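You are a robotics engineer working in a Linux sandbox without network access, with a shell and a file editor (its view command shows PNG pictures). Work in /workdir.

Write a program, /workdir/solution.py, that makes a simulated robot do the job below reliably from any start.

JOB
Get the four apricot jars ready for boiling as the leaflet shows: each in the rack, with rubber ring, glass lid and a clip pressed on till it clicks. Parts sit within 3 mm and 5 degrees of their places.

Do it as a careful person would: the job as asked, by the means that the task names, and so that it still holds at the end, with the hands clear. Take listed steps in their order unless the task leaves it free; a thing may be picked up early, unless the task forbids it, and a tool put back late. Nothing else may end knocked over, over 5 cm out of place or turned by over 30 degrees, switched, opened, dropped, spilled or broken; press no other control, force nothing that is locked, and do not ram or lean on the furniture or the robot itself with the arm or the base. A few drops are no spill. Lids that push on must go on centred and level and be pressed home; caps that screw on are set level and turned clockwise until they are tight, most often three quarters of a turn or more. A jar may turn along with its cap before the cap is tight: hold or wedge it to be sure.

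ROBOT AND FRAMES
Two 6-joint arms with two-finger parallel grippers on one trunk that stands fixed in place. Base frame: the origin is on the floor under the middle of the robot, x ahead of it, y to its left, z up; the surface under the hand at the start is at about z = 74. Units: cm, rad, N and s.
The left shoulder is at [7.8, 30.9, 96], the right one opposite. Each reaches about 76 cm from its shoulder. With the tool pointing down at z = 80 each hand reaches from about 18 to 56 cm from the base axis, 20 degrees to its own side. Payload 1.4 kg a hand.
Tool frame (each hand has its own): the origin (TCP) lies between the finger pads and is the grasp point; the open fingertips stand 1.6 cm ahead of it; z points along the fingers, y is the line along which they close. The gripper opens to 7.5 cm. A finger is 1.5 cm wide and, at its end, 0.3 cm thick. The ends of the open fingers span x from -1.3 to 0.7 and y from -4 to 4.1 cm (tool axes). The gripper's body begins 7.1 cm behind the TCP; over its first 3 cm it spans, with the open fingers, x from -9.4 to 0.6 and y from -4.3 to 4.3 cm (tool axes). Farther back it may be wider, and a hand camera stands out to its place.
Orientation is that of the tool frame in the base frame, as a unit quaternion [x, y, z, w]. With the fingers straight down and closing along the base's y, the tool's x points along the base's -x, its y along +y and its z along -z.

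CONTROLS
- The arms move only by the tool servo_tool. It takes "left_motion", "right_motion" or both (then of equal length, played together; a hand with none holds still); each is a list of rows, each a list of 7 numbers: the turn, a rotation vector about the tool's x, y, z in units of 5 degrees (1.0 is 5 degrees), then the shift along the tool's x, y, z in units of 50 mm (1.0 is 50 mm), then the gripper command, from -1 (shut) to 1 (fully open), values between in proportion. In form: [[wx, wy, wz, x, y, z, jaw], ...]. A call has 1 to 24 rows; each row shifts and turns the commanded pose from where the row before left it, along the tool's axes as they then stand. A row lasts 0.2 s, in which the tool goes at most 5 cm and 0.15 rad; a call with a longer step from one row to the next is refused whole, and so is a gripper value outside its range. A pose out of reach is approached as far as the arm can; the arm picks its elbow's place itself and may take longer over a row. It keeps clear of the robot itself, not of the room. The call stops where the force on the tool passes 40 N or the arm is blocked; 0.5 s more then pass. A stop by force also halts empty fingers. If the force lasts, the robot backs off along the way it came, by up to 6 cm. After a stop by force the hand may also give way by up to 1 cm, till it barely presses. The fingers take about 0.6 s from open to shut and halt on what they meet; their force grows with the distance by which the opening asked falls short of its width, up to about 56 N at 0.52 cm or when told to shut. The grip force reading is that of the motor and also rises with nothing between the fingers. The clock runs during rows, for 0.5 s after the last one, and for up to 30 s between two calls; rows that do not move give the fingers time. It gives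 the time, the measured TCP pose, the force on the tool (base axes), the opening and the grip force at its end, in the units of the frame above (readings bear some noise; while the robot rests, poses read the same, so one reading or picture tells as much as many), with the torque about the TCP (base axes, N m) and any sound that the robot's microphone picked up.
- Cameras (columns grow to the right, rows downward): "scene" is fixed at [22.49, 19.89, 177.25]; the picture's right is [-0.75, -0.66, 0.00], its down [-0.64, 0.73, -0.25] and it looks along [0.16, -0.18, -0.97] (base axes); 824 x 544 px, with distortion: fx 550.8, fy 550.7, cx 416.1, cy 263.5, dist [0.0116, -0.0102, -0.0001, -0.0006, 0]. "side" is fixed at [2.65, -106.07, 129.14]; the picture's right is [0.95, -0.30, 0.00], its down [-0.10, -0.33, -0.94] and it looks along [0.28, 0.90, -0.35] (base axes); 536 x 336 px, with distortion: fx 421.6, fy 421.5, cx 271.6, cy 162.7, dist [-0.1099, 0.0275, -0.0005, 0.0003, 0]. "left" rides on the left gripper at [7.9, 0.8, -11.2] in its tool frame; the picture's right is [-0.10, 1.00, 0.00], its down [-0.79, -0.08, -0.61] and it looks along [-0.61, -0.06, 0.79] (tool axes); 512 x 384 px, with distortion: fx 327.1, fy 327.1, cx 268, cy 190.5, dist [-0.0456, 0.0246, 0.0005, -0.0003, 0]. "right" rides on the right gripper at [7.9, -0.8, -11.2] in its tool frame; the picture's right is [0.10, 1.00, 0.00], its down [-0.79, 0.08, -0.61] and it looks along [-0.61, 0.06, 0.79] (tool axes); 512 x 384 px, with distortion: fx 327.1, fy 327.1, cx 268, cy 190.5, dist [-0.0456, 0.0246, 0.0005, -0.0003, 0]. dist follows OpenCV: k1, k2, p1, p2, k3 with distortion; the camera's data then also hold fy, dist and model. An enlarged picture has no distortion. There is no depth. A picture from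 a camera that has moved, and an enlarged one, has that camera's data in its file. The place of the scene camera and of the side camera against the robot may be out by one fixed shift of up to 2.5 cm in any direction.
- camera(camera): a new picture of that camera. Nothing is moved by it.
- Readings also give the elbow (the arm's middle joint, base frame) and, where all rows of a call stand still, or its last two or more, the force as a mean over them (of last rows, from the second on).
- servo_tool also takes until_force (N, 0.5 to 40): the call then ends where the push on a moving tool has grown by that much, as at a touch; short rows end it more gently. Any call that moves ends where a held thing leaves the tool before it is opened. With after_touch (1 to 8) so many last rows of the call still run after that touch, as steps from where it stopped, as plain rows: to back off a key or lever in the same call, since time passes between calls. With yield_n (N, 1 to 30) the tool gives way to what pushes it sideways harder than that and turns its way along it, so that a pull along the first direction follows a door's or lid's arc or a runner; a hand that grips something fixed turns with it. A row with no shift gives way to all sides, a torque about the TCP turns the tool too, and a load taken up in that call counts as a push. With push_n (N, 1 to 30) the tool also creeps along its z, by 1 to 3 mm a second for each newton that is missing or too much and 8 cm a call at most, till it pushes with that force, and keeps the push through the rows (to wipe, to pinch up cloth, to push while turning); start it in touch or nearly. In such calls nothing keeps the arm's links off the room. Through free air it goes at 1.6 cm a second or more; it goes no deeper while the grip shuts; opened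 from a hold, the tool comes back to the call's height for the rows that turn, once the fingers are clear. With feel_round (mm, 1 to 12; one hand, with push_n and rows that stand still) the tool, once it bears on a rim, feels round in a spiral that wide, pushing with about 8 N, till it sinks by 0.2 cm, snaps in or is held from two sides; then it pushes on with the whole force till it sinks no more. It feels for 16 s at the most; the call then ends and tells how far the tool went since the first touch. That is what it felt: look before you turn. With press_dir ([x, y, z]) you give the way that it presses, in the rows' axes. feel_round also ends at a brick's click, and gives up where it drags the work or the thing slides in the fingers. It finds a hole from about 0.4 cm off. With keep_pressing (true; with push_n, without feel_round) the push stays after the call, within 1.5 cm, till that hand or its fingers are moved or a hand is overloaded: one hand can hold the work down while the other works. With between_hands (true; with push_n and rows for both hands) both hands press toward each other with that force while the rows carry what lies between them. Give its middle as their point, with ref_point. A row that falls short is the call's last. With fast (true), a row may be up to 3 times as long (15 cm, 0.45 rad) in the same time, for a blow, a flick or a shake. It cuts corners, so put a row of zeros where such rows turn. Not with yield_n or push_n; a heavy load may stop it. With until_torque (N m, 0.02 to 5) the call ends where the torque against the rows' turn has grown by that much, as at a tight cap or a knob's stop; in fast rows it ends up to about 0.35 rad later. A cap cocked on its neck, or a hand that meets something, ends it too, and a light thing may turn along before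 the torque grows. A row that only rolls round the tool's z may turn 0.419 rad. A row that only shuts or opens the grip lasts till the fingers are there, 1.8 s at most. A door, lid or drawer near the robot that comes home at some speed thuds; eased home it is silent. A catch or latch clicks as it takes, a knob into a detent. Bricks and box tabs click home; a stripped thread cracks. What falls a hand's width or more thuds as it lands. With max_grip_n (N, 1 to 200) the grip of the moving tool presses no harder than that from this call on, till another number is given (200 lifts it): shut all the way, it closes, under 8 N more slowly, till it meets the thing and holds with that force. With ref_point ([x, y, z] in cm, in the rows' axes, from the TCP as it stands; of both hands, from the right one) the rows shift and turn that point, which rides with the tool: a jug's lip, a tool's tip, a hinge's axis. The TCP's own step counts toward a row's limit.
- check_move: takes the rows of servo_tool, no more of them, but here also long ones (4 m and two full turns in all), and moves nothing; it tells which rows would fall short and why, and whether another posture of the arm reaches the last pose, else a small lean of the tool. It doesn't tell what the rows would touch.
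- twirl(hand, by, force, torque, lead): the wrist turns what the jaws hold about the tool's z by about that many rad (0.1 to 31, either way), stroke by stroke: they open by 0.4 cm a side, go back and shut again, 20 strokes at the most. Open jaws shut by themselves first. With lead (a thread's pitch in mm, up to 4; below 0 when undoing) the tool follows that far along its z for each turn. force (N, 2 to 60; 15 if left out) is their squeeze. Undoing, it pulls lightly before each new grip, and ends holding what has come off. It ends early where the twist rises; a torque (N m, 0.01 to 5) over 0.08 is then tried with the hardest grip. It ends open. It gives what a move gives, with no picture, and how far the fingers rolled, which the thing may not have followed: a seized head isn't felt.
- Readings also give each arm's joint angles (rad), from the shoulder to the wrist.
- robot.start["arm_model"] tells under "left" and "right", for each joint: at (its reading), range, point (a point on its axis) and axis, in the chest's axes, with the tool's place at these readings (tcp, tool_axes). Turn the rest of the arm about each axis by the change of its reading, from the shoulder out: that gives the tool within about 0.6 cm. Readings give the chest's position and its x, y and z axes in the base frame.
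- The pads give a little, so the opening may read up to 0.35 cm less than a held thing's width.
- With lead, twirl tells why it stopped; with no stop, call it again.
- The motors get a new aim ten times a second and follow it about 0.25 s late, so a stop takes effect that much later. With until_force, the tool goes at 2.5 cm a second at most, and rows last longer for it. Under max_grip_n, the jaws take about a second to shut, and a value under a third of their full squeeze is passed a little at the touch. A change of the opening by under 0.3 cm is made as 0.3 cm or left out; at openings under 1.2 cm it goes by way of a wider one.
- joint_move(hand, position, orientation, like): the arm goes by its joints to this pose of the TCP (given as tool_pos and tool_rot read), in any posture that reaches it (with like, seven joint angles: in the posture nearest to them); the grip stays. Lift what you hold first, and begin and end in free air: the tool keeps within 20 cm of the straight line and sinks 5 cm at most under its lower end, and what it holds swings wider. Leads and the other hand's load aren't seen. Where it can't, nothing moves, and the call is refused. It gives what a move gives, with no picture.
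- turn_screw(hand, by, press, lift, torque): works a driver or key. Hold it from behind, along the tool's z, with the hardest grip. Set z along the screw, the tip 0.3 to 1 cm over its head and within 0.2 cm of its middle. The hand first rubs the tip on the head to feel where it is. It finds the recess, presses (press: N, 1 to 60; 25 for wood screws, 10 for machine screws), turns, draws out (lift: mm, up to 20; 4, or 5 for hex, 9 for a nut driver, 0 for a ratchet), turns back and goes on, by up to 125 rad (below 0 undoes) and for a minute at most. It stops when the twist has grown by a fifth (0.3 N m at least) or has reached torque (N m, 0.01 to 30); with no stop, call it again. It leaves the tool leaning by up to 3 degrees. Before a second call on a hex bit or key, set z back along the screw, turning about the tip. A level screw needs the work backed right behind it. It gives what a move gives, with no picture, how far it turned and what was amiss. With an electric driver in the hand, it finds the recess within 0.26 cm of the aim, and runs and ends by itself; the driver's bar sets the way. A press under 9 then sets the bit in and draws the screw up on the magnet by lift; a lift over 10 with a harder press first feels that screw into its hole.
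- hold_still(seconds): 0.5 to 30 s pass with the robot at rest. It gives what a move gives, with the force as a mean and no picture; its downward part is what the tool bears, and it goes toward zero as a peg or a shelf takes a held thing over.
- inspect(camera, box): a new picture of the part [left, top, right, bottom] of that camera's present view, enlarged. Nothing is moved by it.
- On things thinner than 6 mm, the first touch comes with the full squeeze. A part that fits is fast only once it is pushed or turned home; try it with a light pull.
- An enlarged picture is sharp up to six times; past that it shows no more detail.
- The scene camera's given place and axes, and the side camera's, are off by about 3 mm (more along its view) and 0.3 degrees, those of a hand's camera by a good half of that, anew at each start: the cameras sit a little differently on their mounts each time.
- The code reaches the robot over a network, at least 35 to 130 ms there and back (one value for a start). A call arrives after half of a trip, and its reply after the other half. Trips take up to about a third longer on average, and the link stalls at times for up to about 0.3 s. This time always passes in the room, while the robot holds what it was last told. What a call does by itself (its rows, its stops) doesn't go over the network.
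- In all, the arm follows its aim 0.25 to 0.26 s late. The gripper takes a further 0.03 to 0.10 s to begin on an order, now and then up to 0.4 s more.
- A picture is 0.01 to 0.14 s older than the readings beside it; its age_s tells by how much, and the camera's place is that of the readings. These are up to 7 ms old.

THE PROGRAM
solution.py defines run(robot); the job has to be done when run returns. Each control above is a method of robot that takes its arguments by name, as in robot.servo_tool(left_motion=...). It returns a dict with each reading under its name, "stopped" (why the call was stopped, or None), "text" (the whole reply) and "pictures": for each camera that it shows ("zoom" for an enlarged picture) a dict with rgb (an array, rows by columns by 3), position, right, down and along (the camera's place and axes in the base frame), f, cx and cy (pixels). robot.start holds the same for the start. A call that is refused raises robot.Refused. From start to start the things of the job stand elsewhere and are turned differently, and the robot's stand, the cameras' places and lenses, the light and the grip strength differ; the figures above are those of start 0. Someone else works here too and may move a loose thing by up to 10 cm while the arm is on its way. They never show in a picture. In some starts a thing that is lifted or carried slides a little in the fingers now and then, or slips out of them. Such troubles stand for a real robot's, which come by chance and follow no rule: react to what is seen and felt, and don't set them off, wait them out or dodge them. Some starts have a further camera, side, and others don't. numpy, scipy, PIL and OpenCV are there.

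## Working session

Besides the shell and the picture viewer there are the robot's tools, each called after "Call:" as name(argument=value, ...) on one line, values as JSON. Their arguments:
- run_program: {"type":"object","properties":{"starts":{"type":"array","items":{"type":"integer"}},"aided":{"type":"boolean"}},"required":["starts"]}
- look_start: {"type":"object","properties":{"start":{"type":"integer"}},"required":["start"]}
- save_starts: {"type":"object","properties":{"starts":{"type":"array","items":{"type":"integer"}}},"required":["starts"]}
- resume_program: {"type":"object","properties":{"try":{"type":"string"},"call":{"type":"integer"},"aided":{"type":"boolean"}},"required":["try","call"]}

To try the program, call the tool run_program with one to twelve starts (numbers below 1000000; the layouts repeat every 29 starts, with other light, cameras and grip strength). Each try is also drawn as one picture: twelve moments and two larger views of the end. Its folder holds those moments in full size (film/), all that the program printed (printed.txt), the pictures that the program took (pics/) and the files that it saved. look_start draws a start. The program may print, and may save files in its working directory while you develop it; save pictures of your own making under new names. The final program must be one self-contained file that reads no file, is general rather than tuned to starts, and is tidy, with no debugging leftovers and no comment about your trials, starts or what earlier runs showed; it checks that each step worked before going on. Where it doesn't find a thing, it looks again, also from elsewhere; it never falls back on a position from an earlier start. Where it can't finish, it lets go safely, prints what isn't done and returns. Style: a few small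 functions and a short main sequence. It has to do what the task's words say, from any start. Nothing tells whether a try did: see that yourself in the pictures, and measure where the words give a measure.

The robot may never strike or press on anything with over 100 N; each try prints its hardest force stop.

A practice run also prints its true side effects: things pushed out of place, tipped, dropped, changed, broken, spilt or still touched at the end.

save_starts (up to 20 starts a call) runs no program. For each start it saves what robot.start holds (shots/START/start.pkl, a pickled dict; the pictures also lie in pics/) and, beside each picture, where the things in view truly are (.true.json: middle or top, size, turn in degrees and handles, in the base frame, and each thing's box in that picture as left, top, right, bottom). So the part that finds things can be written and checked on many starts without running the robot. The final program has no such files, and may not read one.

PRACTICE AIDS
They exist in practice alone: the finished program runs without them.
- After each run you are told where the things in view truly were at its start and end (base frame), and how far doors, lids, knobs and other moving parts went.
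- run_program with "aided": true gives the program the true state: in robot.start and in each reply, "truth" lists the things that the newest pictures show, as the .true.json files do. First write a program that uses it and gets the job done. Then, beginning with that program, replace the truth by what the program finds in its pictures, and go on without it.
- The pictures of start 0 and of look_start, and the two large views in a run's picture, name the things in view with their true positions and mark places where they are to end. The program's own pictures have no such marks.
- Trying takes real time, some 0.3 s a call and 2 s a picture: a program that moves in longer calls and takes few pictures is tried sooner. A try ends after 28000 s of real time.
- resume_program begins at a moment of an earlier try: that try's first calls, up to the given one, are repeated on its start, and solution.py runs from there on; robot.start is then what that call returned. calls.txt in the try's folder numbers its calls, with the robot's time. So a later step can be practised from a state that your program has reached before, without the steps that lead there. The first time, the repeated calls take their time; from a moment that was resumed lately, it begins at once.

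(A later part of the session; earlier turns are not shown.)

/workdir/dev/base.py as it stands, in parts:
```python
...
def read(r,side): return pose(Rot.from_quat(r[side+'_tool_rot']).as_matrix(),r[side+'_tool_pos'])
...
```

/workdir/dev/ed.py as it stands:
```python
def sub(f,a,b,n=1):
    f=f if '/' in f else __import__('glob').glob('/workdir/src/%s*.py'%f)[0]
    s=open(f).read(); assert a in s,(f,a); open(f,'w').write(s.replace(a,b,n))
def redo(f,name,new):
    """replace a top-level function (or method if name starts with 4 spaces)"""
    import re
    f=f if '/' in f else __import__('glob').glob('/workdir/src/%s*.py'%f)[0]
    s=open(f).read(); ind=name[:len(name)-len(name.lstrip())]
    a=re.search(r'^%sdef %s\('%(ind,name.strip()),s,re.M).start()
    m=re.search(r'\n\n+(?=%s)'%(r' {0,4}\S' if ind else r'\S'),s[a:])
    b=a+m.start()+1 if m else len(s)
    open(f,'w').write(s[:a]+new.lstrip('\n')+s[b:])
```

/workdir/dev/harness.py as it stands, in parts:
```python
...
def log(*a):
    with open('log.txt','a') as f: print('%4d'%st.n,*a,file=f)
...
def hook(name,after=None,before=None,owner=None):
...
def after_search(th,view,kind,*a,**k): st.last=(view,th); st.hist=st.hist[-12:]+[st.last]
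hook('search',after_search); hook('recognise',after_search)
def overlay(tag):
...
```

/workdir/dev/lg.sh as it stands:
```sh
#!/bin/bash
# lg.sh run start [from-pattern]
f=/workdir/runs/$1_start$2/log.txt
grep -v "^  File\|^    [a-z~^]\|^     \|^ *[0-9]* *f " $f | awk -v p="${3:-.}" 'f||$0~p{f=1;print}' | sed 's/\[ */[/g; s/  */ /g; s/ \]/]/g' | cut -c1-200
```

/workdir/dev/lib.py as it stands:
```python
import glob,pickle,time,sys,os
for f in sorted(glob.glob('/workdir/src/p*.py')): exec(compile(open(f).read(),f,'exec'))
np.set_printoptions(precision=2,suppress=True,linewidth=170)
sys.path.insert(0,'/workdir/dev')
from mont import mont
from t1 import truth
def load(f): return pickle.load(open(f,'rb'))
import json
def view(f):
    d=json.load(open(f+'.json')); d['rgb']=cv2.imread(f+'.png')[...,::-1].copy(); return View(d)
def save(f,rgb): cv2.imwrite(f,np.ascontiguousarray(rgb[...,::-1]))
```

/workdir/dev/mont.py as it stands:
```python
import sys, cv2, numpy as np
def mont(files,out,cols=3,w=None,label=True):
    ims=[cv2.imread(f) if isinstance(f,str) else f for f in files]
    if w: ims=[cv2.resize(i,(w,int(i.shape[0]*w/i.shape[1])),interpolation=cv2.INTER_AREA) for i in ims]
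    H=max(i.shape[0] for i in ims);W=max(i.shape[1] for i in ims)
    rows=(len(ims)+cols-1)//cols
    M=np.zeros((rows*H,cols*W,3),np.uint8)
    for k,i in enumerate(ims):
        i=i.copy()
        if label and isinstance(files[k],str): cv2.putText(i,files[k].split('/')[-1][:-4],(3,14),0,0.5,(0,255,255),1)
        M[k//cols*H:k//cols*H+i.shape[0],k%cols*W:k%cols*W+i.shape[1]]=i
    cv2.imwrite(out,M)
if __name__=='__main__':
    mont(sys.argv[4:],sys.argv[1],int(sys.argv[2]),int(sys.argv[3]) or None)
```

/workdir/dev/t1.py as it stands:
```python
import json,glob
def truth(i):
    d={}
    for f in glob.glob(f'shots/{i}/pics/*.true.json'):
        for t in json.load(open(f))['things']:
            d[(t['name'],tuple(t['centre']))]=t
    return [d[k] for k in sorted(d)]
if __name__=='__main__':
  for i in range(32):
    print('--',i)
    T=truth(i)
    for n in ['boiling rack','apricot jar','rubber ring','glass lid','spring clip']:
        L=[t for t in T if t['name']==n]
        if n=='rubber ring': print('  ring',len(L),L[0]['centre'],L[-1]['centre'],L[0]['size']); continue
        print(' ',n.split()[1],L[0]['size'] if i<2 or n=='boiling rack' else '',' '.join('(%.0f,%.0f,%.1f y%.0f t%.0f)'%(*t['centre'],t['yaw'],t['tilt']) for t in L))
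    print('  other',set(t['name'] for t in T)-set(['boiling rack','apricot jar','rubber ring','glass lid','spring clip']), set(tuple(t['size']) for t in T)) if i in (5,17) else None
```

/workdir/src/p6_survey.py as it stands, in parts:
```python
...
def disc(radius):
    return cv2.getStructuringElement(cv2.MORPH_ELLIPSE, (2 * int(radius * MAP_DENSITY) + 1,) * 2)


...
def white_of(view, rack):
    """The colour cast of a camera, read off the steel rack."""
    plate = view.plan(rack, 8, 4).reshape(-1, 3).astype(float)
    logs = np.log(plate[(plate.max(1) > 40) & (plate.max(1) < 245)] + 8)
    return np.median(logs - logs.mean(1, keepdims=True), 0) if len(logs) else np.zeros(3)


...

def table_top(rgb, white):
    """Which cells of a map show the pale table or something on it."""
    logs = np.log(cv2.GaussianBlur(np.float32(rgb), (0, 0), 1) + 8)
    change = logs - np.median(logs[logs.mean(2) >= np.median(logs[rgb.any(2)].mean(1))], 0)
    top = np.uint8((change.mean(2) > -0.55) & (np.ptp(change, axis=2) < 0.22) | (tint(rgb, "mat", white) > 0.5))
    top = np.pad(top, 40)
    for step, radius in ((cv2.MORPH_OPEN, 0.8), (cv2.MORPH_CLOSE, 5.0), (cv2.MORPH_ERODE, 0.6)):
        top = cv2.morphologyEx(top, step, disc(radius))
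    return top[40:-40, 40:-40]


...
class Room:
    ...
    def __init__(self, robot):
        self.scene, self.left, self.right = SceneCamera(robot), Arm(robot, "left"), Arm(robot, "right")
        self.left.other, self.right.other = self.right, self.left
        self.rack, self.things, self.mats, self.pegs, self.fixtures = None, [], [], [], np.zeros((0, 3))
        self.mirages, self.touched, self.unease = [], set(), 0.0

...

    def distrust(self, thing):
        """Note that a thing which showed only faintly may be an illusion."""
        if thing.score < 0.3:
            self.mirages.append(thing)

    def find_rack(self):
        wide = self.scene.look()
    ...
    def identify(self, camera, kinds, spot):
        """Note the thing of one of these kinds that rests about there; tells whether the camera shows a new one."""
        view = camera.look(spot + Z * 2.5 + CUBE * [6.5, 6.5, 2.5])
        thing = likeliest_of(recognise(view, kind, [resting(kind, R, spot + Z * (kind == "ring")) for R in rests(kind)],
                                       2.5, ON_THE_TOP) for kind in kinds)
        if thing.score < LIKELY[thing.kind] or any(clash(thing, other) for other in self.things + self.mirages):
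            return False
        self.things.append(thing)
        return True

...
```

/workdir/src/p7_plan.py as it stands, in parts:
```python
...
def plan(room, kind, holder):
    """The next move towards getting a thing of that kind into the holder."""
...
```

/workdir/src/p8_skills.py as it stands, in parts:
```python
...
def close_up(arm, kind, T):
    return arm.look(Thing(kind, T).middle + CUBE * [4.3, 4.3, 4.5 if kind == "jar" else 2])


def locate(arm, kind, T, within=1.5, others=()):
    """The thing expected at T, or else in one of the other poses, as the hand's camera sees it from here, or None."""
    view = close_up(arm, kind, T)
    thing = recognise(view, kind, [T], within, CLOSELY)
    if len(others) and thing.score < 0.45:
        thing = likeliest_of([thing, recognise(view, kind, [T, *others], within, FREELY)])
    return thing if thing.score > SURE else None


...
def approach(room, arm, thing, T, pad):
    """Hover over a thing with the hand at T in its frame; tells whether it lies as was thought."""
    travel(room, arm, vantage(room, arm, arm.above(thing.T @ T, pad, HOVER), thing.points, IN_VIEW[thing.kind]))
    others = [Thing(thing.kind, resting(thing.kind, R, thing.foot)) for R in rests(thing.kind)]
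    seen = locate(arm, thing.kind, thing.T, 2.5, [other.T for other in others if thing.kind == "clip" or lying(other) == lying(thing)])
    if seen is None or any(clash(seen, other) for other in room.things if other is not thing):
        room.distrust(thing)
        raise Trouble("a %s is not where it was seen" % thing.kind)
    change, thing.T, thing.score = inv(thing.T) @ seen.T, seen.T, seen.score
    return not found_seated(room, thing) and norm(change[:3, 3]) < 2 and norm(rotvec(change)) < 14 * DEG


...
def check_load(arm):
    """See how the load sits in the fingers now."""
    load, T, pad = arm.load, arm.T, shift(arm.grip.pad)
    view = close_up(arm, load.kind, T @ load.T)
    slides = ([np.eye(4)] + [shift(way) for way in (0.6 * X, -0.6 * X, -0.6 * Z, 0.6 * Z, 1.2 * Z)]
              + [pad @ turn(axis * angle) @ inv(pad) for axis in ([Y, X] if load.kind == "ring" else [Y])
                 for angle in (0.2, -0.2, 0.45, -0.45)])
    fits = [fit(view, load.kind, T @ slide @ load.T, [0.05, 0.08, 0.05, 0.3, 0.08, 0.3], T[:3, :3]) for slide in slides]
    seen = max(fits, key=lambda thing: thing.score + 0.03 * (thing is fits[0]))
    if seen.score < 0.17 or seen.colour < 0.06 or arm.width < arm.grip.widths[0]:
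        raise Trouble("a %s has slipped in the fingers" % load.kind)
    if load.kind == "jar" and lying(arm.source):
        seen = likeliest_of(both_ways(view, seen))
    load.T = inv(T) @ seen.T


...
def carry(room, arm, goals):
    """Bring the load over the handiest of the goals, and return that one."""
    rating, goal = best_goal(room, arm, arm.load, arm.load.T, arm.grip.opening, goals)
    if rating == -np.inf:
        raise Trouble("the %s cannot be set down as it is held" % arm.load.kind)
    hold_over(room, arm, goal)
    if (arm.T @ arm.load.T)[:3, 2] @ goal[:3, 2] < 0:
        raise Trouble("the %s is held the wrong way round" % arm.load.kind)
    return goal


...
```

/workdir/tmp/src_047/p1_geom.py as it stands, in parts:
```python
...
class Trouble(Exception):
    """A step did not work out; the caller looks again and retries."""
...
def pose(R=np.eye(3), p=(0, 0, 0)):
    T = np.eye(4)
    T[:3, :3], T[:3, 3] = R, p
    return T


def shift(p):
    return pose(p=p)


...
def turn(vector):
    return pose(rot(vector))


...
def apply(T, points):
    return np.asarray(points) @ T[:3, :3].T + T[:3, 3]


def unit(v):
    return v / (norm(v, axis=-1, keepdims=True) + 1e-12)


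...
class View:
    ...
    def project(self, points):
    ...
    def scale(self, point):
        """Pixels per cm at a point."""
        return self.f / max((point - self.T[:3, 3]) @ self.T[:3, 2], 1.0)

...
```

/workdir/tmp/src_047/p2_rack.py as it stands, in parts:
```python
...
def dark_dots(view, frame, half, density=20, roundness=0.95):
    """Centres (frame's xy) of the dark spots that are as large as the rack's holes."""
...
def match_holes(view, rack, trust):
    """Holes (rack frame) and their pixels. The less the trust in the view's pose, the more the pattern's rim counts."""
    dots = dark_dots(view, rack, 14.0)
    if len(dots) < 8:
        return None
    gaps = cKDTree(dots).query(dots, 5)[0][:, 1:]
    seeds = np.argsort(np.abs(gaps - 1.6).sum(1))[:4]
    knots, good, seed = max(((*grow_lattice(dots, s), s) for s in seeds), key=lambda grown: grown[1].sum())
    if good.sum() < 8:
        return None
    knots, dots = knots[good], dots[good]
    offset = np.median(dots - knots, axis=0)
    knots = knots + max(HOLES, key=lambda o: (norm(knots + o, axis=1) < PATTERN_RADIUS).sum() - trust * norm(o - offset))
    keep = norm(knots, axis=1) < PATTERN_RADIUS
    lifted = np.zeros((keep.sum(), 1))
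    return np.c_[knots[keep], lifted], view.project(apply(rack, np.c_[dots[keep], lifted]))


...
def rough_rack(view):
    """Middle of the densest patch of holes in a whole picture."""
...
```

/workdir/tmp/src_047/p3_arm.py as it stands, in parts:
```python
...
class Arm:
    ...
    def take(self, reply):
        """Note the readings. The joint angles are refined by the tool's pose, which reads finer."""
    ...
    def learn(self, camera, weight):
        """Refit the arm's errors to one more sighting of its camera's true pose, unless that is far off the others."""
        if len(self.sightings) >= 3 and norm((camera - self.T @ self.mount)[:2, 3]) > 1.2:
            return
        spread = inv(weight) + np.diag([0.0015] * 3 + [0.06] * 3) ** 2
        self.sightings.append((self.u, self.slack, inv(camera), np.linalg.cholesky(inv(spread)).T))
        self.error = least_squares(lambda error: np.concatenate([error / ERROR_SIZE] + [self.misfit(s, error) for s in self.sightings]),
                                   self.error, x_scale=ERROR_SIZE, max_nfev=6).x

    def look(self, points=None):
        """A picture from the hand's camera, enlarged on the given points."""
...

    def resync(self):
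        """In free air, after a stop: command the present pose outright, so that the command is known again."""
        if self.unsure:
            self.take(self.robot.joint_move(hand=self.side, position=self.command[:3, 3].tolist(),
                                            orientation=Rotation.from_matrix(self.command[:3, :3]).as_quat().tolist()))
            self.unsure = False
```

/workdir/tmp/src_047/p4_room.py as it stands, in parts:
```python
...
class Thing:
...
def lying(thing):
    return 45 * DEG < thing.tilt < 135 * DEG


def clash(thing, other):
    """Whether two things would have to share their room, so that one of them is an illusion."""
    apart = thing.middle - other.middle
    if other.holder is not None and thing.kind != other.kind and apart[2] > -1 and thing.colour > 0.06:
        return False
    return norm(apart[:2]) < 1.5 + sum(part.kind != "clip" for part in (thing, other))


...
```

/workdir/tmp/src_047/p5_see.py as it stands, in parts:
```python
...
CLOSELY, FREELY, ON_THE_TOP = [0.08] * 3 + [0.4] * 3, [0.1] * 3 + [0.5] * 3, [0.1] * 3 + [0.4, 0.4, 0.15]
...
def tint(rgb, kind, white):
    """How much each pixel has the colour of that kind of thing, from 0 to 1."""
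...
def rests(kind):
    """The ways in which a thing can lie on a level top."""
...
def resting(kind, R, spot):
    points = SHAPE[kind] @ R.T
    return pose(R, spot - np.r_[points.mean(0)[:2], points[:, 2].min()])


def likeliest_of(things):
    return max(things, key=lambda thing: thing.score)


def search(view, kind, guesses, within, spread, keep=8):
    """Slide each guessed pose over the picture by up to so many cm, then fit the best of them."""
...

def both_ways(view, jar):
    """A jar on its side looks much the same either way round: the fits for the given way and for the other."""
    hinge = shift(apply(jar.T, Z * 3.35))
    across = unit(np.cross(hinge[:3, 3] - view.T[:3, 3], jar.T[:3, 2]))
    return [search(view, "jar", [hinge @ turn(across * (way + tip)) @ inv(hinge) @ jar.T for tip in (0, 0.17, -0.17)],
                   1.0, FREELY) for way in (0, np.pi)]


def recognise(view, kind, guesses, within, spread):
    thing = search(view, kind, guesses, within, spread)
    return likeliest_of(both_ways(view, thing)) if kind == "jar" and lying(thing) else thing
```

View /workdir/tmp/o.png

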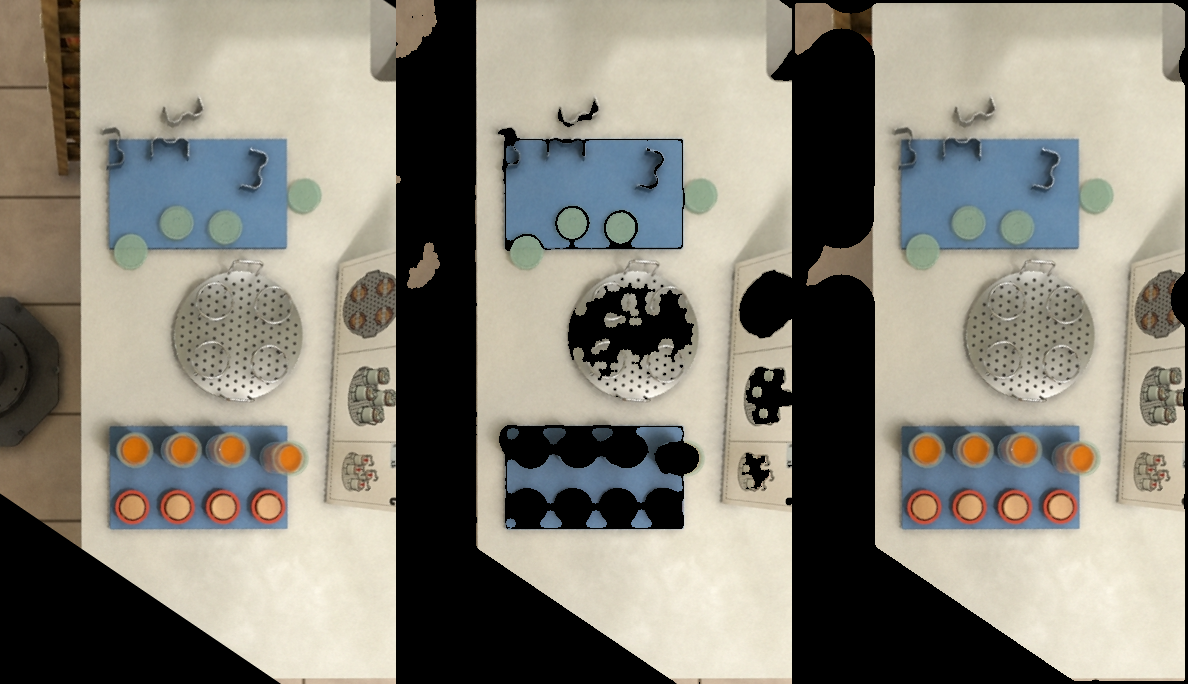

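```bash
cd /workdir; dev/lg.sh 049 39 | grep -v "cal \|fingers" | cut -c1-170 | head -70
```

```text
 7 rack [56.74 4.96 74.9] 93.8 [-0.76 1.16 0.]
 23 SURVEY [('jar', 4, 0), ('ring', 4, 0), ('lid', 4, 0), ('clip', 4, 0)]
 58 PLAN jar 0 left [38.2 25. 79.5] tilt 3 yaw 17 lean 45 r9.0 to [62.1 0.3 74.9] yaw -26 lean 43 t 92 cpu 13
 62 see approach jar s0.28 d [-0.3 0.25 -0.13] r2 tilt 1.0 err [0.04 0.3 -0.01] T 0 
 66 lowered miss [-0.03 0.01 0.01] [0.2 0.5 0.1] F [-0.1, 1.1, 2.1]
 67 hold left 5.66 miss [-0.05 0.01 -0.]
 70 load jar #0 s0.37 (0.37) w5.66 d [-0.05 -0.01 0.02] r [1. 1. 1.] tilt 0.5 err [0.05 -0.27 0.08] T 0
 72 seat d [0.05 0.01 0.24]
 74 load jar #0 s0.36 (0.36) w5.66 d [-0. -0.02 0.01] r [0. 0. 0.] tilt 1.2 err [0.11 -0.07 0.1] T 1
 82 lowered miss [-0.04 0.06 -0.22] [0.6 -0.5 -0.] F [-1.8, 1.5, -2.7]
 86 see install jar s0.40 d [0.15 -0.13 -0.33] r45 tilt 1.3 err [0.24 -0.05 -0.09] T 0 
 86 DONE jar true off [-0.12 -0.04 -0.] tilt 0 yaw 
 86 PLAN jar 2 left [45.9 24.9 79.5] tilt 0 yaw -10 lean 32 r9.5 to [61.4 10.3 74.9] yaw -26 lean 32 t 139 cpu 16
 89 see approach jar s0.49 d [-0.02 0.11 -0.12] r4 tilt 0.7 err [0.05 0.17 -0.01] T 0 
 95 lowered miss [0.01 0. 0.03] [0.7 -0.2 0.1] F [-0.6, 1.3, -0.4]
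 96 hold left 5.64 miss [0.09 0. 0.08]
 99 load jar #0 s0.39 (0.39) w5.64 d [-0.07 -0.02 0.07] r [0. -0. 0.] tilt 2.4 err [0.17 -0.04 0.01] T 1
 101 seat d [0.03 -0.01 -0.05]
 103 load jar #0 s0.39 (0.39) w5.64 d [-0.01 0. 0.05] r [1. 0. 1.] tilt 0.9 err [0.15 -0.03 0.02] T 0
 112 lowered miss [-0.21 0.04 -0.3] [0.6 0.2 -0.] F [-0.3, 0.4, -1.8]
 115 see install jar s0.42 d [0.17 0.02 0.21] r1 tilt 1.4 err [0.17 -0.02 0.17] T 0 
 115 DONE jar true off [-0.06 0.08 -0.] tilt 0 yaw 
 115 PLAN jar 1 left [53.6 24.9 79.8] tilt 0 yaw -4 lean 26 r9.6 to [52.1 -0.4 74.9] yaw -41 lean 26 t 181 cpu 19
 118 see approach jar s0.54 d [0.06 0.14 -0.48] r1 tilt 0.7 err [0.07 0.2 -0.08] T 0 
 122 lowered miss [0.04 -0.05 0.01] [-0.7 -0.1 -0.1] F [-1.7, -0.2, 1.2]
 123 hold left 5.65 miss [0. -0.05 -0.01]
 126 load jar #0 s0.44 (0.44) w5.65 d [-0.11 -0.02 0.] r [-0. -0. -1.] tilt 3.3 err [0.14 -0.07 0.11] T 2
 128 seat d [0.08 -0.06 0.24]
 130 load jar #0 s0.41 (0.41) w5.65 d [-0. -0.01 -0.02] r [0. -0. 0.] tilt 3.5 err [0.11 -0.1 0.01] T 2
 135 lowered miss [0.02 0.01 -0.14] [1. -0.3 0.] F [-2.4, 1.5, -2.7]
 138 see install jar s0.50 d [-0.22 0.11 0.03] r2 tilt 0.7 err [-0.08 -0.03 0.27] T 0 
 138 DONE jar true off [-0.04 0.12 -0.] tilt 0 yaw 
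 138 PLAN jar 3 right [27.3 -46.6 77.1] tilt 90 yaw -0 lean 40 r7.9 to [40.8 11.2 76.9] yaw 68 lean 39 t 212 cpu 21
 143 see approach jar s0.12 d [4.03 3.83 -0.] r159 tilt 86.8 NONE
 143 TROUBLE/PRINT a jar is not where it was seen
 148 rack [56.74 4.97 74.9] 93.8 [-0.76 1.16 0.]
 161 SURVEY [('jar', 1, 0), ('ring', 4, 0), ('lid', 4, 0), ('clip', 4, 0)]
 161 PLAN jar 3 right [24.6 -47. 76.7] tilt 89 yaw -0 lean 31 r6.9 to [44.2 19.8 76.9] yaw 68 lean 30 t 237 cpu 31
 164 see approach jar s0.26 d [-5.59 4.35 0.15] r114 tilt 89.3 
 164 PLAN jar 3 right [23.2 -47.2 76.8] tilt 89 yaw -96 lean 38 r6.8 to [51.4 9.6 74.9] yaw 4 lean 52 t 250 cpu 33
 168 see approach jar s0.33 d [1.71 -3.35 -2.09] r18 tilt 83.2 
 168 TROUBLE/PRINT no jar can be taken
 173 rack [56.74 4.97 74.9] 93.8 [-0.76 1.16 0.]
 186 SURVEY [('jar', 1, 0), ('ring', 4, 0), ('lid', 4, 0), ('clip', 4, 0)]
 186 PLAN jar 3 right [27.5 -46.4 77.5] tilt 84 yaw -1 lean 41 r5.5 to [51.4 9.6 74.9] yaw 4 lean 60 t 271 cpu 41
 190 see approach jar s0.46 d [2.68 -4.3 -0.48] r88 tilt 82.6 
 190 PLAN jar 3 right [25.4 -46.4 77.1] tilt 83 yaw -265 lean 36 r5.7 to [51.4 9.6 74.9] yaw 19 lean 52 t 286 cpu 43
 195 see approach jar s0.20 d [0.09 2.71 -1.69] r5 tilt 84.8 NONE
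 195 TROUBLE/PRINT a jar is not where it was seen
 201 rack [56.74 4.97 74.9] 93.8 [-0.76 1.16 0.]
 214 SURVEY [('jar', 1, 0), ('ring', 4, 0), ('lid', 4, 0), ('clip', 4, 0)]
 214 PLAN jar 3 right [24.9 -46.6 77.2] tilt 87 yaw -4 lean 39 r7.5 to [44.2 19.8 76.9] yaw 68 lean 41 t 315 cpu 51
 217 see approach jar s0.18 d [-4.56 2.51 -0.13] r149 tilt 82.3 NONE
 217 TROUBLE/PRINT a jar is not where it was seen
 222 rack [56.74 4.97 74.9] 93.8 [-0.76 1.16 0.]
 235 SURVEY [('jar', 1, 0), ('ring', 4, 0), ('lid', 4, 0), ('clip', 4, 0)]
 235 PLAN jar 3 right [25. -46.9 76.7] tilt 90 yaw -0 lean 35 r8.2 to [44.2 19.8 76.9] yaw 68 lean 30 t 335 cpu 60
 238 see approach jar s0.23 d [-5.61 3.46 0.3] r121 tilt 94.3 
 238 PLAN jar 3 right [23.9 -48.1 76.7] tilt 94 yaw -92 lean 34 r6.8 to [51.4 9.6 74.9] yaw 19 lean 60 t 347 cpu 61
 242 see approach jar s0.35 d [1.1 -3.93 -0.89] r17 tilt 94.7 
 242 PLAN jar 3 right [25.2 -52. 75.8] tilt 95 yaw -89 lean 35 r4.2 to [51.4 9.6 74.9] yaw 4 lean 60 t 359 cpu 63
 244 STOP stopped in row 4 (right hand): the force on the tool passed its limit at 49 N (the readings are from after the stop); the commanded pose is now the measured one
 244 TRAVEL the right hand was held up on its way goal [25.25 -51.83 81.88] [-1.03 0.97 1.32 1.45 -0.24 0.47] at [24.82 -48.19 87.06] [-1.01 0.85 1.41 1.59 -0.31 0.44]
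 244 TROUBLE/PRINT the right hand was held up on its way
 246 TEXT right hand out of reach, approached as far as the arm can: row 1 (row 1: joint 4 at its end (1 is at the shoulder); short by 2.0 cm and 0.052 rad)
 246 TROUBLE/PRINT it found no way there; nothing moved
 248 TEXT right hand out of reach, approached as far as the arm can: row 1 (row 1: joint 4 at its end (1 is at the shoulder); short by 2.2 cm and 0.035 rad)
 248 TROUBLE/PRINT it found no way there; nothing moved
 250 TEXT right hand out of reach, approached as far as the arm can: row 1 (row 1: joint 4 at its end (1 is at the shoulder); short by 2.1 cm and 0.035 rad)
 250 TROUBLE/PRINT it found no way there; nothing moved
```

```bash
cd /workdir; for d in runs/049_*; do echo $d; grep " cal " $d/log.txt | tr -s ' ' | cut -c1-150 | awk 'NR<=3 || NR==7 || (NR>=8 && NR<=10) || NR==14'; done | head -64
```

```text
runs/049_start39
 27 cal left [44. 14. 94.] [-0.63 1.76 -0.29] [-0.43 2.11 -0.26] fit [0.]
 29 cal left [27. 13. 95.] [-0.1 0.06 0.02] [ 0.48 -0.04 0.06] fit [0.5 0.4]
 31 cal left [38. -6. 88.] [ 0.14 0.16 -0. ] [-0.22 -0.04 -0.11] fit [0.8 1.2 0.9]
 39 cal left [44. 12. 88.] [-0.03 -0.07 0.02] [ 0.02 -0.03 0.16] fit [1. 1.1 1.5 0.8 2. 1. 1.3]
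 44 cal right [44. -1. 94.] [-0.83 1.39 -0.01] [ 0.28 -1.25 0.3 ] fit [0.1]
 46 cal right [ 35. -16. 88.] [-0.35 0.26 0.18] [-0.06 -0.39 -0.51] fit [0.6 0.6]
 48 cal right [ 49. -24. 88.] [ 0.05 -0.01 0.25] [ 0.25 -0.45 -0. ] fit [1.7 0.9 1.6]
 56 cal right [34. 5. 88.] [-0.03 0.03 -0.3 ] [-0.1 0.07 -0.1 ] fit [2.9 1.8 4.5 3.5 2.3 5.6 2.1]
runs/049_start52
 37 cal left [37. 21. 95.] [ 1.98 0.14 -0. ] [-2.15 1.53 0.62] fit [0.1]
 39 cal left [13. 12. 94.] [ 0.47 0.68 -0.61] [-0.1 -0.57 0.21] fit [0.8 0.7]
 41 cal left [28. 19. 88.] [-0.01 -0.06 0.07] [ 0.15 -0.06 0.37] fit [1. 1. 0.9]
 50 cal left [34. 47. 95.] [ 0.07 -0.17 0.02] [-0.17 -0.59 -0.11] fit [1.8 3.1 1.7 2.5 2.8 0.7 2.7]
 56 cal right [37. 7. 94.] [ 2.02 -0.1 -0.32] [-0.03 -0.77 -2.68] fit [0.1]
 58 cal right [20. -3. 95.] [-0.22 -0.11 -0.14] [-0.09 0.12 -0.34] fit [0.8 0.7]
 60 cal right [ 42. -11. 88.] [0.16 0.23 0.51] [ 0.15 -0.77 -0.34] fit [1.3 1. 1. ]
 68 cal right [ 34. -10. 88.] [-0.08 0.1 0.23] [-0.14 -0.16 -0. ] fit [2.3 2.9 4.9 8.9 5.8 2.6 2.8]
runs/049_start56
 27 cal left [35. 17. 95.] [ 1.15 0.3 -0.03] [ 0.13 -0.13 -0.02] fit [0.]
 29 cal left [10. 14. 95.] [ 0.25 0.26 -0.32] [-0.45 0.24 0.33] fit [0.3 0.3]
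 31 cal left [26. 13. 88.] [-0.06 -0.06 0.05] [0.18 0.02 0.46] fit [1.1 0.6 1.1]
 40 cal left [19. 8. 95.] [ 0. 0.02 -0.06] [ 0.01 -0.19 0.03] fit [1.1 1.3 1.4 2.3 1.8 1.7 1.4]
 46 cal right [31. 4. 95.] [ 0.93 0.37 -0.03] [ 1.59 -1.28 1.31] fit [0.]
 48 cal right [ 32. -15. 88.] [0.07 0.27 0.21] [-0.1 -0.43 -0.15] fit [0.6 0.6]
 50 cal right [ 48. -16. 88.] [0.23 0.1 0.29] [ 0.35 0.14 -0.22] fit [1.4 0.8 0.7]
 59 cal right [ 40. -17. 88.] [-0.13 0.01 0.05] [-0.34 -0.14 0.14] fit [2. 1.7 3.7 1.9 2.3 3. 2.2]
runs/049_start58
 27 cal left [42. 11. 95.] [ 1.53 -1.02 -0.02] [ 0.53 -1.52 -0.78] fit [0.]
 29 cal left [17. 9. 94.] [ 0.02 0.3 -0.44] [-0.49 0.18 0.53] fit [0.6 0.5]
 32 cal left [32. 35. 95.] [-0.02 -0.11 0.34] [-0.55 -0.57 0.27] fit [1. 1.5 1.2]
 41 cal left [31. 25. 95.] [-0.1 -0.02 0.04] [0.23 0.02 0.03] fit [1.4 2.3 2.6 1.6 3.6 2.5 1.8]
 47 cal right [39. -3. 94.] [ 2.04 -2.07 -0.34] [ 3.23 3.9 -1.19] fit [0.1]
 49 cal right [21. -7. 95.] [ 0.31 -0.49 -0.37] [-0.51 -0.18 -0.14] fit [0.5 0.4]
 51 cal right [50. -5. 88.] [-0.09 0.31 -0.05] [-0.05 -0.23 -0.33] fit [0.9 0.4 0.4]
 59 cal right [ 46. -21. 88.] [0.02 0.03 0.1 ] [ 0.12 -0.13 0.11] fit [1.2 1.3 1.8 1.1 1.7 0.9 1.7]
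runs/049_start60
 27 cal left [38. 13. 95.] [-0.09 0.75 0.14] [-2.51 0.27 -1.03] fit [0.]
 29 cal left [14. 9. 95.] [-0.17 0.25 -0.12] [ 0.47 -0.19 -0.08] fit [0.6 0.5]
 32 cal left [29. 35. 95.] [-0. -0.02 0.07] [-0.35 -0.48 0.15] fit [1.1 0.8 0.5]
 41 cal left [30. 9. 88.] [-0.04 0. 0.04] [ 0.05 0.23 -0.06] fit [1.8 2.4 0.9 2.2 2.7 2.4 1.6]
 46 cal right [34. -2. 94.] [-0.05 -0.55 -0.64] [-1.07 3.34 0.31] fit [0.1]
 48 cal right [ 50. -12. 88.] [0.02 0.29 0.48] [ 0.71 -0.62 -0.35] fit [0.6 0.6]
 50 cal right [ 29. -17. 96.] [ 0.02 -0.02 0.55] [ 0.32 -0.94 -0.34] fit [1.9 1.3 1. ]
 58 cal right [ 44. -21. 88.] [0.2 0.1 0.41] [-0.01 -0.23 -0.07] fit [2.5 6.4 5.7 5.2 4.7 6.8 5.3]
runs/049_start62
 27 cal left [36. 20. 95.] [-1.3 -0.07 0.01] [-0.22 2.16 2.95] fit [0.]
 29 cal left [15. 11. 95.] [ 0.13 -0.05 -0.21] [-0.77 -0.62 0.33] fit [0.5 0.4]
 32 cal left [29. 44. 95.] [-0.06 -0.23 -0.07] [-0.23 -0.77 0.05] fit [1.7 0.7 0.9]
 42 cal left [30. 15. 88.] [-0.1 0.03 -0. ] [0. 0.32 0.03] fit [1.6 2.5 2.4 1.5 1.7 2.7 1.9]
 47 cal right [33. 7. 94.] [-0.9 -1.47 -0.53] [ 3.17 2.18 -1.59] fit [0.1]
 49 cal right [29. -7. 88.] [-0. 0.35 0.03] [-0.31 -0.07 -0.39] fit [0.6 0.6]
 51 cal right [ 44. -11. 88.] [0.05 0.03 0.23] [0.22 0.26 0.07] fit [1.7 1.6 2. ]
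 59 cal right [15. 11. 95.] [-0.05 0.07 -0.21] [ 0.26 -0.1 0.06] fit [1. 2.7 3.3 1.9 2. 2.8 3.5]
runs/049_start66
 27 cal left [40. 15. 95.] [ 1.07 -0.88 0.15] [ 2.75 -5.51 0.06] fit [0.1]
 29 cal left [31. 33. 95.] [-0.22 -0.26 0.23] [-0.32 -0.39 0.63] fit [0.4 0.4]
 32 cal left [23. 12. 94.] [-0.34 -0.04 -0.16] [-0.21 0.87 0.45] fit [1.5 0.6 1.1]
 41 cal left [38. 38. 95.] [ 0.19 -0.08 0.07] [-0.13 -0.05 0.08] fit [1.1 2. 2.7 2.3 3.1 2.2 1.7]
 46 cal right [46. 4. 94.] [ 2.84 1.3 -0.5 ] [ 0.57 2.89 -0.14] fit [0.2]
 48 cal right [31. -9. 88.] [-0.05 0.14 -0.46] [-0.38 -0.18 -0.35] fit [0.8 0.7]
 50 cal right [ 44. -19. 95.] [-1.38 -2.31 0.29] [-0.05 -0.7 0.27] fit [10.6 6. 9. ]
 58 cal right [ 53. -18. 88.] [0. 0.27 0.32] [ 0.67 0.01 -0.3 ] fit [10.2 5.7 10.4 3.2]
```

```bash
cd /workdir; ls -d runs/*_start0 runs/*_start29 runs/*_start58 | tr '\n' ' '; dev/py -c "
from lib import *
print([t for t in truth(0) if 'jar' in t['name']])
for i in range(29):
    print(i,[t['tilt'] for t in truth(i) if 'jar' in t['name'] and t['tilt']>2],end='; ')
"; ls runs/049_start58/pics | sed -n 1,60p | grep png | tr '\n' ' '
```

```text
runs/003_start0 runs/004_start0 runs/005_start0 runs/006_start0 runs/025_start0 runs/031_start29 runs/043_start0 runs/049_start58 [{'name': 'apricot jar', 'centre': [28.8, 28.7, 79.0], 'size': [5.8, 5.8, 8.4], 'yaw': -90.0, 'tilt': 0, 'foot_top_z': [74.8, 83.2], 'box': [36, 28, 142, 123]}, {'name': 'apricot jar', 'centre': [36.6, 28.7, 79.0], 'size': [5.8, 5.8, 8.4], 'yaw': -90.0, 'tilt': 0, 'foot_top_z': [74.8, 83.2], 'box': [80, 109, 163, 196]}, {'name': 'apricot jar', 'centre': [44.6, 30.6, 79.0], 'size': [5.8, 5.8, 8.4], 'yaw': 167.0, 'tilt': 0, 'foot_top_z': [74.8, 83.2], 'box': [182, 174, 194, 240]}, {'name': 'apricot jar', 'centre': [60.2, 29.8,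 76.8], 'size': [5.8, 5.8, 8.4], 'yaw': -85.0, 'tilt': 89, 'foot_top_z': [72.7, 81.0], 'box': [180, 247, 214, 307]}]
0 [89]; 1 [13]; 2 [11]; 3 []; 4 []; 5 []; 6 []; 7 [15]; 8 []; 9 []; 10 []; 11 []; 12 [12]; 13 [11]; 14 []; 15 [14]; 16 []; 17 [10]; 18 []; 19 []; 20 []; 21 []; 22 []; 23 []; 24 []; 25 [15]; 26 []; 27 []; 28 []; 000_left.png 000_right.png 000_scene.png 000_side.png 006_scene.png 007_zoom.png 008_scene.png 009_zoom.png 010_zoom.png 011_zoom.png 012_zoom.png 013_zoom.png 014_zoom.png 015_zoom.png 016_zoom.png 017_zoom.png 019_zoom.png 020_zoom.png 021_zoom.png 022_zoom.png 023_zoom.png 024_zoom.png 025_zoom.png 026_zoom.png 030_left.png 033_zoom.png 037_zoom.png 039_zoom.png 042_zoom.png 046_zoom.png 
```

```bash
cd /workdir; cat > tmp/e.py <<'E'
from ed import *
# lying jars: the direction is told once, by the glass beyond the fruit
s=open('/workdir/src/p5_see.py').read()
s=s[:s.index('def both_ways')]+'''def glass_beyond(view, jar, way):
    """How green the picture is just beyond the fruit, that way along a lying jar's axis."""
    ray = unit(jar.middle - view.T[:3, 3])
    across = unit(np.cross(ray, way * jar.T[:3, 2]))
    strip = view.plan(pose(np.c_[np.cross(across, ray), across, ray], jar.middle), (10, 0.9), 10)
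    r, g, b = (np.log(np.float32(strip) + 8).mean(0) - view.white).T
    bare = (r - g)[100:165] < 0.4 * np.median((r - g)[85:115])
    green = (g - (r + b) / 2)[100 + np.argmax(np.convolve(bare, np.ones(8), "valid") == 8):]
    return green[7:14].mean() - 0.5 * green[25:32].mean()


def right_way_round(view, jar):
    """A jar on its side looks much the same either way round, but more glass shows at its mouth."""
    hinge, way = shift(apply(jar.T, Z * 3.35)), np.pi * (glass_beyond(view, jar, -1) > glass_beyond(view, jar, 1))
    across = unit(np.cross(Z, jar.T[:3, 2]))
    guesses = [hinge @ turn(across * (way + tip)) @ inv(hinge) @ jar.T for tip in (0, 0.17, -0.17)]
    return search(view, "jar", guesses, 1.0, FREELY)
'''
open('/workdir/src/p5_see.py','w').write(s)
sub('p6','''        thing = likeliest_of(recognise(view, kind, [resting(kind, R, spot + Z * (kind == "ring")) for R in rests(kind)],
                                       2.5, ON_THE_TOP) for kind in kinds)
        if thing.score < LIKELY[thing.kind] or any(clash(thing, other) for other in self.things + self.mirages):
            return False
        self.things.append(thing)
''','''        thing = likeliest_of(search(view, kind, [resting(kind, R, spot + Z * (kind == "ring")) for R in rests(kind)],
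                                    2.5, ON_THE_TOP) for kind in kinds)
        if thing.score < LIKELY[thing.kind] or any(clash(thing, other) for other in self.things + self.mirages):
            return False
        self.things.append(right_way_round(view, thing) if thing.kind == "jar" and lying(thing) else thing)
''')
redo('p8','locate','''def locate(arm, kind, T, within=1.5, others=()):
    """The thing expected at T, or else in one of the other poses, as the hand's camera sees it from here, or None."""
    view = close_up(arm, kind, T)
    thing = search(view, kind, [T], within, CLOSELY)
    if len(others) and thing.score < 0.45:
        thing = likeliest_of([thing, search(view, kind, [T, *others], within, FREELY)])
    return thing if thing.score > SURE else None
''')
sub('p8','''    others = [Thing(thing.kind, resting(thing.kind, R, thing.foot)) for R in rests(thing.kind)]
    seen = locate(arm, thing.kind, thing.T, 2.5, [other.T for other in others if thing.kind == "clip" or lying(other) == lying(thing)])
''','''    turns = [R for R in rests(thing.kind) if thing.kind == "clip" or R[:, 2] @ thing.T[:3, 2] > 0.5]
    seen = locate(arm, thing.kind, thing.T, 2.5, [resting(thing.kind, R, thing.foot) for R in turns])
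''')
sub('p8','''    if load.kind == "jar" and lying(arm.source):
        seen = likeliest_of(both_ways(view, seen))
''','')
sub('p8','''    if (arm.T @ arm.load.T)[:3, 2] @ goal[:3, 2] < 0:
        raise Trouble("the %s is held the wrong way round" % arm.load.kind)
''','')
# table mask
redo('p6','table_top','''def table_top(rgb, white):
    """Which cells of a map show the pale table or something on it."""
    logs = np.log(cv2.GaussianBlur(np.float32(rgb), (0, 0), 1) + 8)
    change = logs - np.median(logs[logs.mean(2) >= np.median(logs[rgb.any(2)].mean(1))], 0)
    pale = (change.mean(2) > -0.55) & (np.ptp(change, axis=2) < 0.22) | (tint(rgb, "mat", white) > 0.5)
    patches = cv2.connectedComponents(cv2.morphologyEx(np.uint8(pale), cv2.MORPH_OPEN, disc(0.8)))[1]
    sizes = np.bincount(patches[patches > 0], minlength=1)
    top = np.pad(np.uint8(sizes[patches] > 0.2 * sizes.max()), 40)
    return cv2.erode(cv2.morphologyEx(top, cv2.MORPH_CLOSE, disc(5.0)), disc(0.6))[40:-40, 40:-40]
''')
sub('p6','''        self.mirages, self.touched, self.unease = [], set(), 0.0''','''        self.failures, self.mirages, self.touched, self.unease = [], [], set(), 0.0''')
redo('p6','    distrust','''    def distrust(self, thing):
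        """Note that a thing may be an illusion, if it showed only faintly or has been missed there before."""
        if thing.score < 0.3 or any(clash(thing, other) for other in self.failures):
            self.mirages.append(thing)
        self.failures.append(thing)
''')
redo('p3','    resync','''    def resync(self):
        """In free air, after a stop: command the present pose outright, so that the command is known again."""
        if self.unsure:
            with contextlib.suppress(self.robot.Refused):
                self.take(self.robot.joint_move(hand=self.side, position=self.command[:3, 3].tolist(),
                                                orientation=Rotation.from_matrix(self.command[:3, :3]).as_quat().tolist()))
                self.unsure = False
''')
sub('p3','''        """Refit the arm's errors to one more sighting of its camera's true pose, unless that is far off the others."""
        if len(self.sightings) >= 3 and norm((camera - self.T @ self.mount)[:2, 3]) > 1.2:
            return
''','''        """Refit the arm's errors to one more sighting of its camera's true pose; False if that is far off the others."""
        if self.sightings and norm((camera - self.T @ self.mount)[:2, 3]) > 1.2:
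            return False
''')
sub('p3','''                                   self.error, x_scale=ERROR_SIZE, max_nfev=6).x
''','''                                   self.error, x_scale=ERROR_SIZE, max_nfev=6).x
        return True
''')
sub('p2','''    dots = dark_dots(view, rack, 14.0)
    if len(dots) < 8:''','''    dots = dark_dots(view, rack, 17.0)
    if len(dots) < 8:''')
sub('/workdir/dev/harness.py',"; hook('recognise',after_search)","")
E
dev/py tmp/e.py; cat > tmp/a.py <<'E'
from lib import *
for run in ['025_start0','031_start29','043_start0','049_start58']:
    try: room,off=load(sorted(glob.glob('runs/%s/cp/*.pkl'%run))[0])
    except Exception as e: print(run,e); continue
    for f in sorted(glob.glob('runs/%s/pics/0[0-2]*_zoom.png'%run)):
        v=view(f[:-4])
        if v.given[2,3]<130: continue
        v.T=shift(Z*room.scene.lift)@v.given; v.white=room.scene.white
        p=np.array([60.2,29.8,76.8])+off
        if norm(v.project(p)-np.array(v.rgb.shape[1::-1])/2)>0.15*v.rgb.shape[0] or v.scale(p)<15: continue
        spot=np.r_[p[:2],TABLE]
        th=search(v,'jar',[resting('jar',R,spot) for R in rests('jar')],2.5,ON_THE_TOP)
        r=right_way_round(v,th)
        print(f,'%.2f'%th.score,th.T[:3,2],'%.3f %.3f'%(glass_beyond(v,th,1),glass_beyond(v,th,-1)),'->',r.T[:3,2],r.middle-p,'%.2f'%r.score)
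E
dev/py tmp/a.py
```

```text
025_start0 list index out of range
031_start29 list index out of range
043_start0 list index out of range
runs/049_start58/pics/014_zoom.png 0.57 [1.   0.05 0.01] 0.056 -0.047 -> [1.   0.05 0.01] [ 0.67  0.01 -0.25] 0.58
```

```bash
cd /workdir; cat > tmp/a.py <<'E'
from lib import *
for run in ['003_start0','004_start0','005_start0','006_start0','025_start0','031_start29','043_start0','049_start58']:
    w=view('runs/%s/pics/000_scene'%run); m=rough_rack(w)
    if m is None: print(run,'norack'); continue
    white=white_of(w,shift(m))
    for f in sorted(glob.glob('runs/%s/pics/0[0-3]*_zoom.png'%run))+['runs/%s/pics/000_scene.png'%run]:
        v=view(f[:-4])
        if v.given[2,3]<130: continue
        v.white=white
        p=np.array([60.2,29.8,76.8])
        if 'zoom' in f and (norm(v.project(p)-np.array(v.rgb.shape[1::-1])/2)>0.2*v.rgb.shape[0] or v.scale(p)<15): continue
        spot=np.r_[p[:2],TABLE]
        th=search(v,'jar',[resting('jar',R,spot) for R in rests('jar')],3,ON_THE_TOP)
        r=right_way_round(v,th)
        print(f,'%.2f'%th.score,th.T[:3,2],'%.3f %.3f'%(glass_beyond(v,th,1),glass_beyond(v,th,-1)),'->',r.T[:3,2],r.middle-p,'%.2f'%r.score)
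E
dev/py tmp/a.py
```

```text
runs/003_start0/pics/011_zoom.png 0.47 [ 1.    0.06 -0.07] 0.045 -0.010 -> [ 1.    0.06 -0.07] [-0.96  1.2   0.66] 0.48
runs/003_start0/pics/000_scene.png 0.42 [1.   0.06 0.03] 0.049 -0.026 -> [0.97 0.07 0.23] [ 0.04  1.37 -0.43] 0.44
runs/004_start0/pics/000_scene.png 0.42 [1.   0.06 0.02] 0.048 -0.026 -> [0.97 0.07 0.23] [-0.    1.35 -0.22] 0.44
runs/005_start0/pics/000_scene.png 0.42 [1.   0.06 0.03] 0.049 -0.026 -> [0.97 0.08 0.23] [ 0.03  1.35 -0.37] 0.44
runs/006_start0/pics/000_scene.png 0.42 [1.   0.06 0.03] 0.048 -0.026 -> [0.97 0.07 0.23] [-0.01  1.33 -0.3 ] 0.44
runs/025_start0/pics/000_scene.png 0.42 [1.   0.06 0.03] 0.049 -0.026 -> [0.97 0.08 0.23] [ 0.03  1.36 -0.37] 0.44
runs/031_start29/pics/016_zoom.png 0.56 [1.   0.05 0.01] 0.051 -0.009 -> [1.   0.05 0.01] [0.01 0.86 0.49] 0.57
runs/031_start29/pics/000_scene.png 0.46 [-0.99 -0.05  0.14] -0.031 0.054 -> [1.   0.05 0.05] [ 0.67  0.9  -0.6 ] 0.45
runs/043_start0/pics/017_zoom.png 0.51 [ 1.    0.06 -0.06] 0.043 -0.013 -> [ 1.    0.06 -0.  ] [-1.12  1.15  1.07] 0.53
runs/043_start0/pics/000_scene.png 0.42 [1.   0.06 0.03] 0.048 -0.026 -> [0.97 0.08 0.22] [ 0.01  1.38 -0.36] 0.44
runs/049_start58/pics/014_zoom.png 0.54 [1.   0.05 0.01] 0.055 -0.038 -> [1.   0.05 0.01] [ 2.27 -0.97  0.92] 0.58
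runs/049_start58/pics/000_scene.png 0.47 [1.   0.05 0.06] 0.053 -0.043 -> [1.   0.04 0.06] [ 3.09 -1.04 -0.47] 0.48
```

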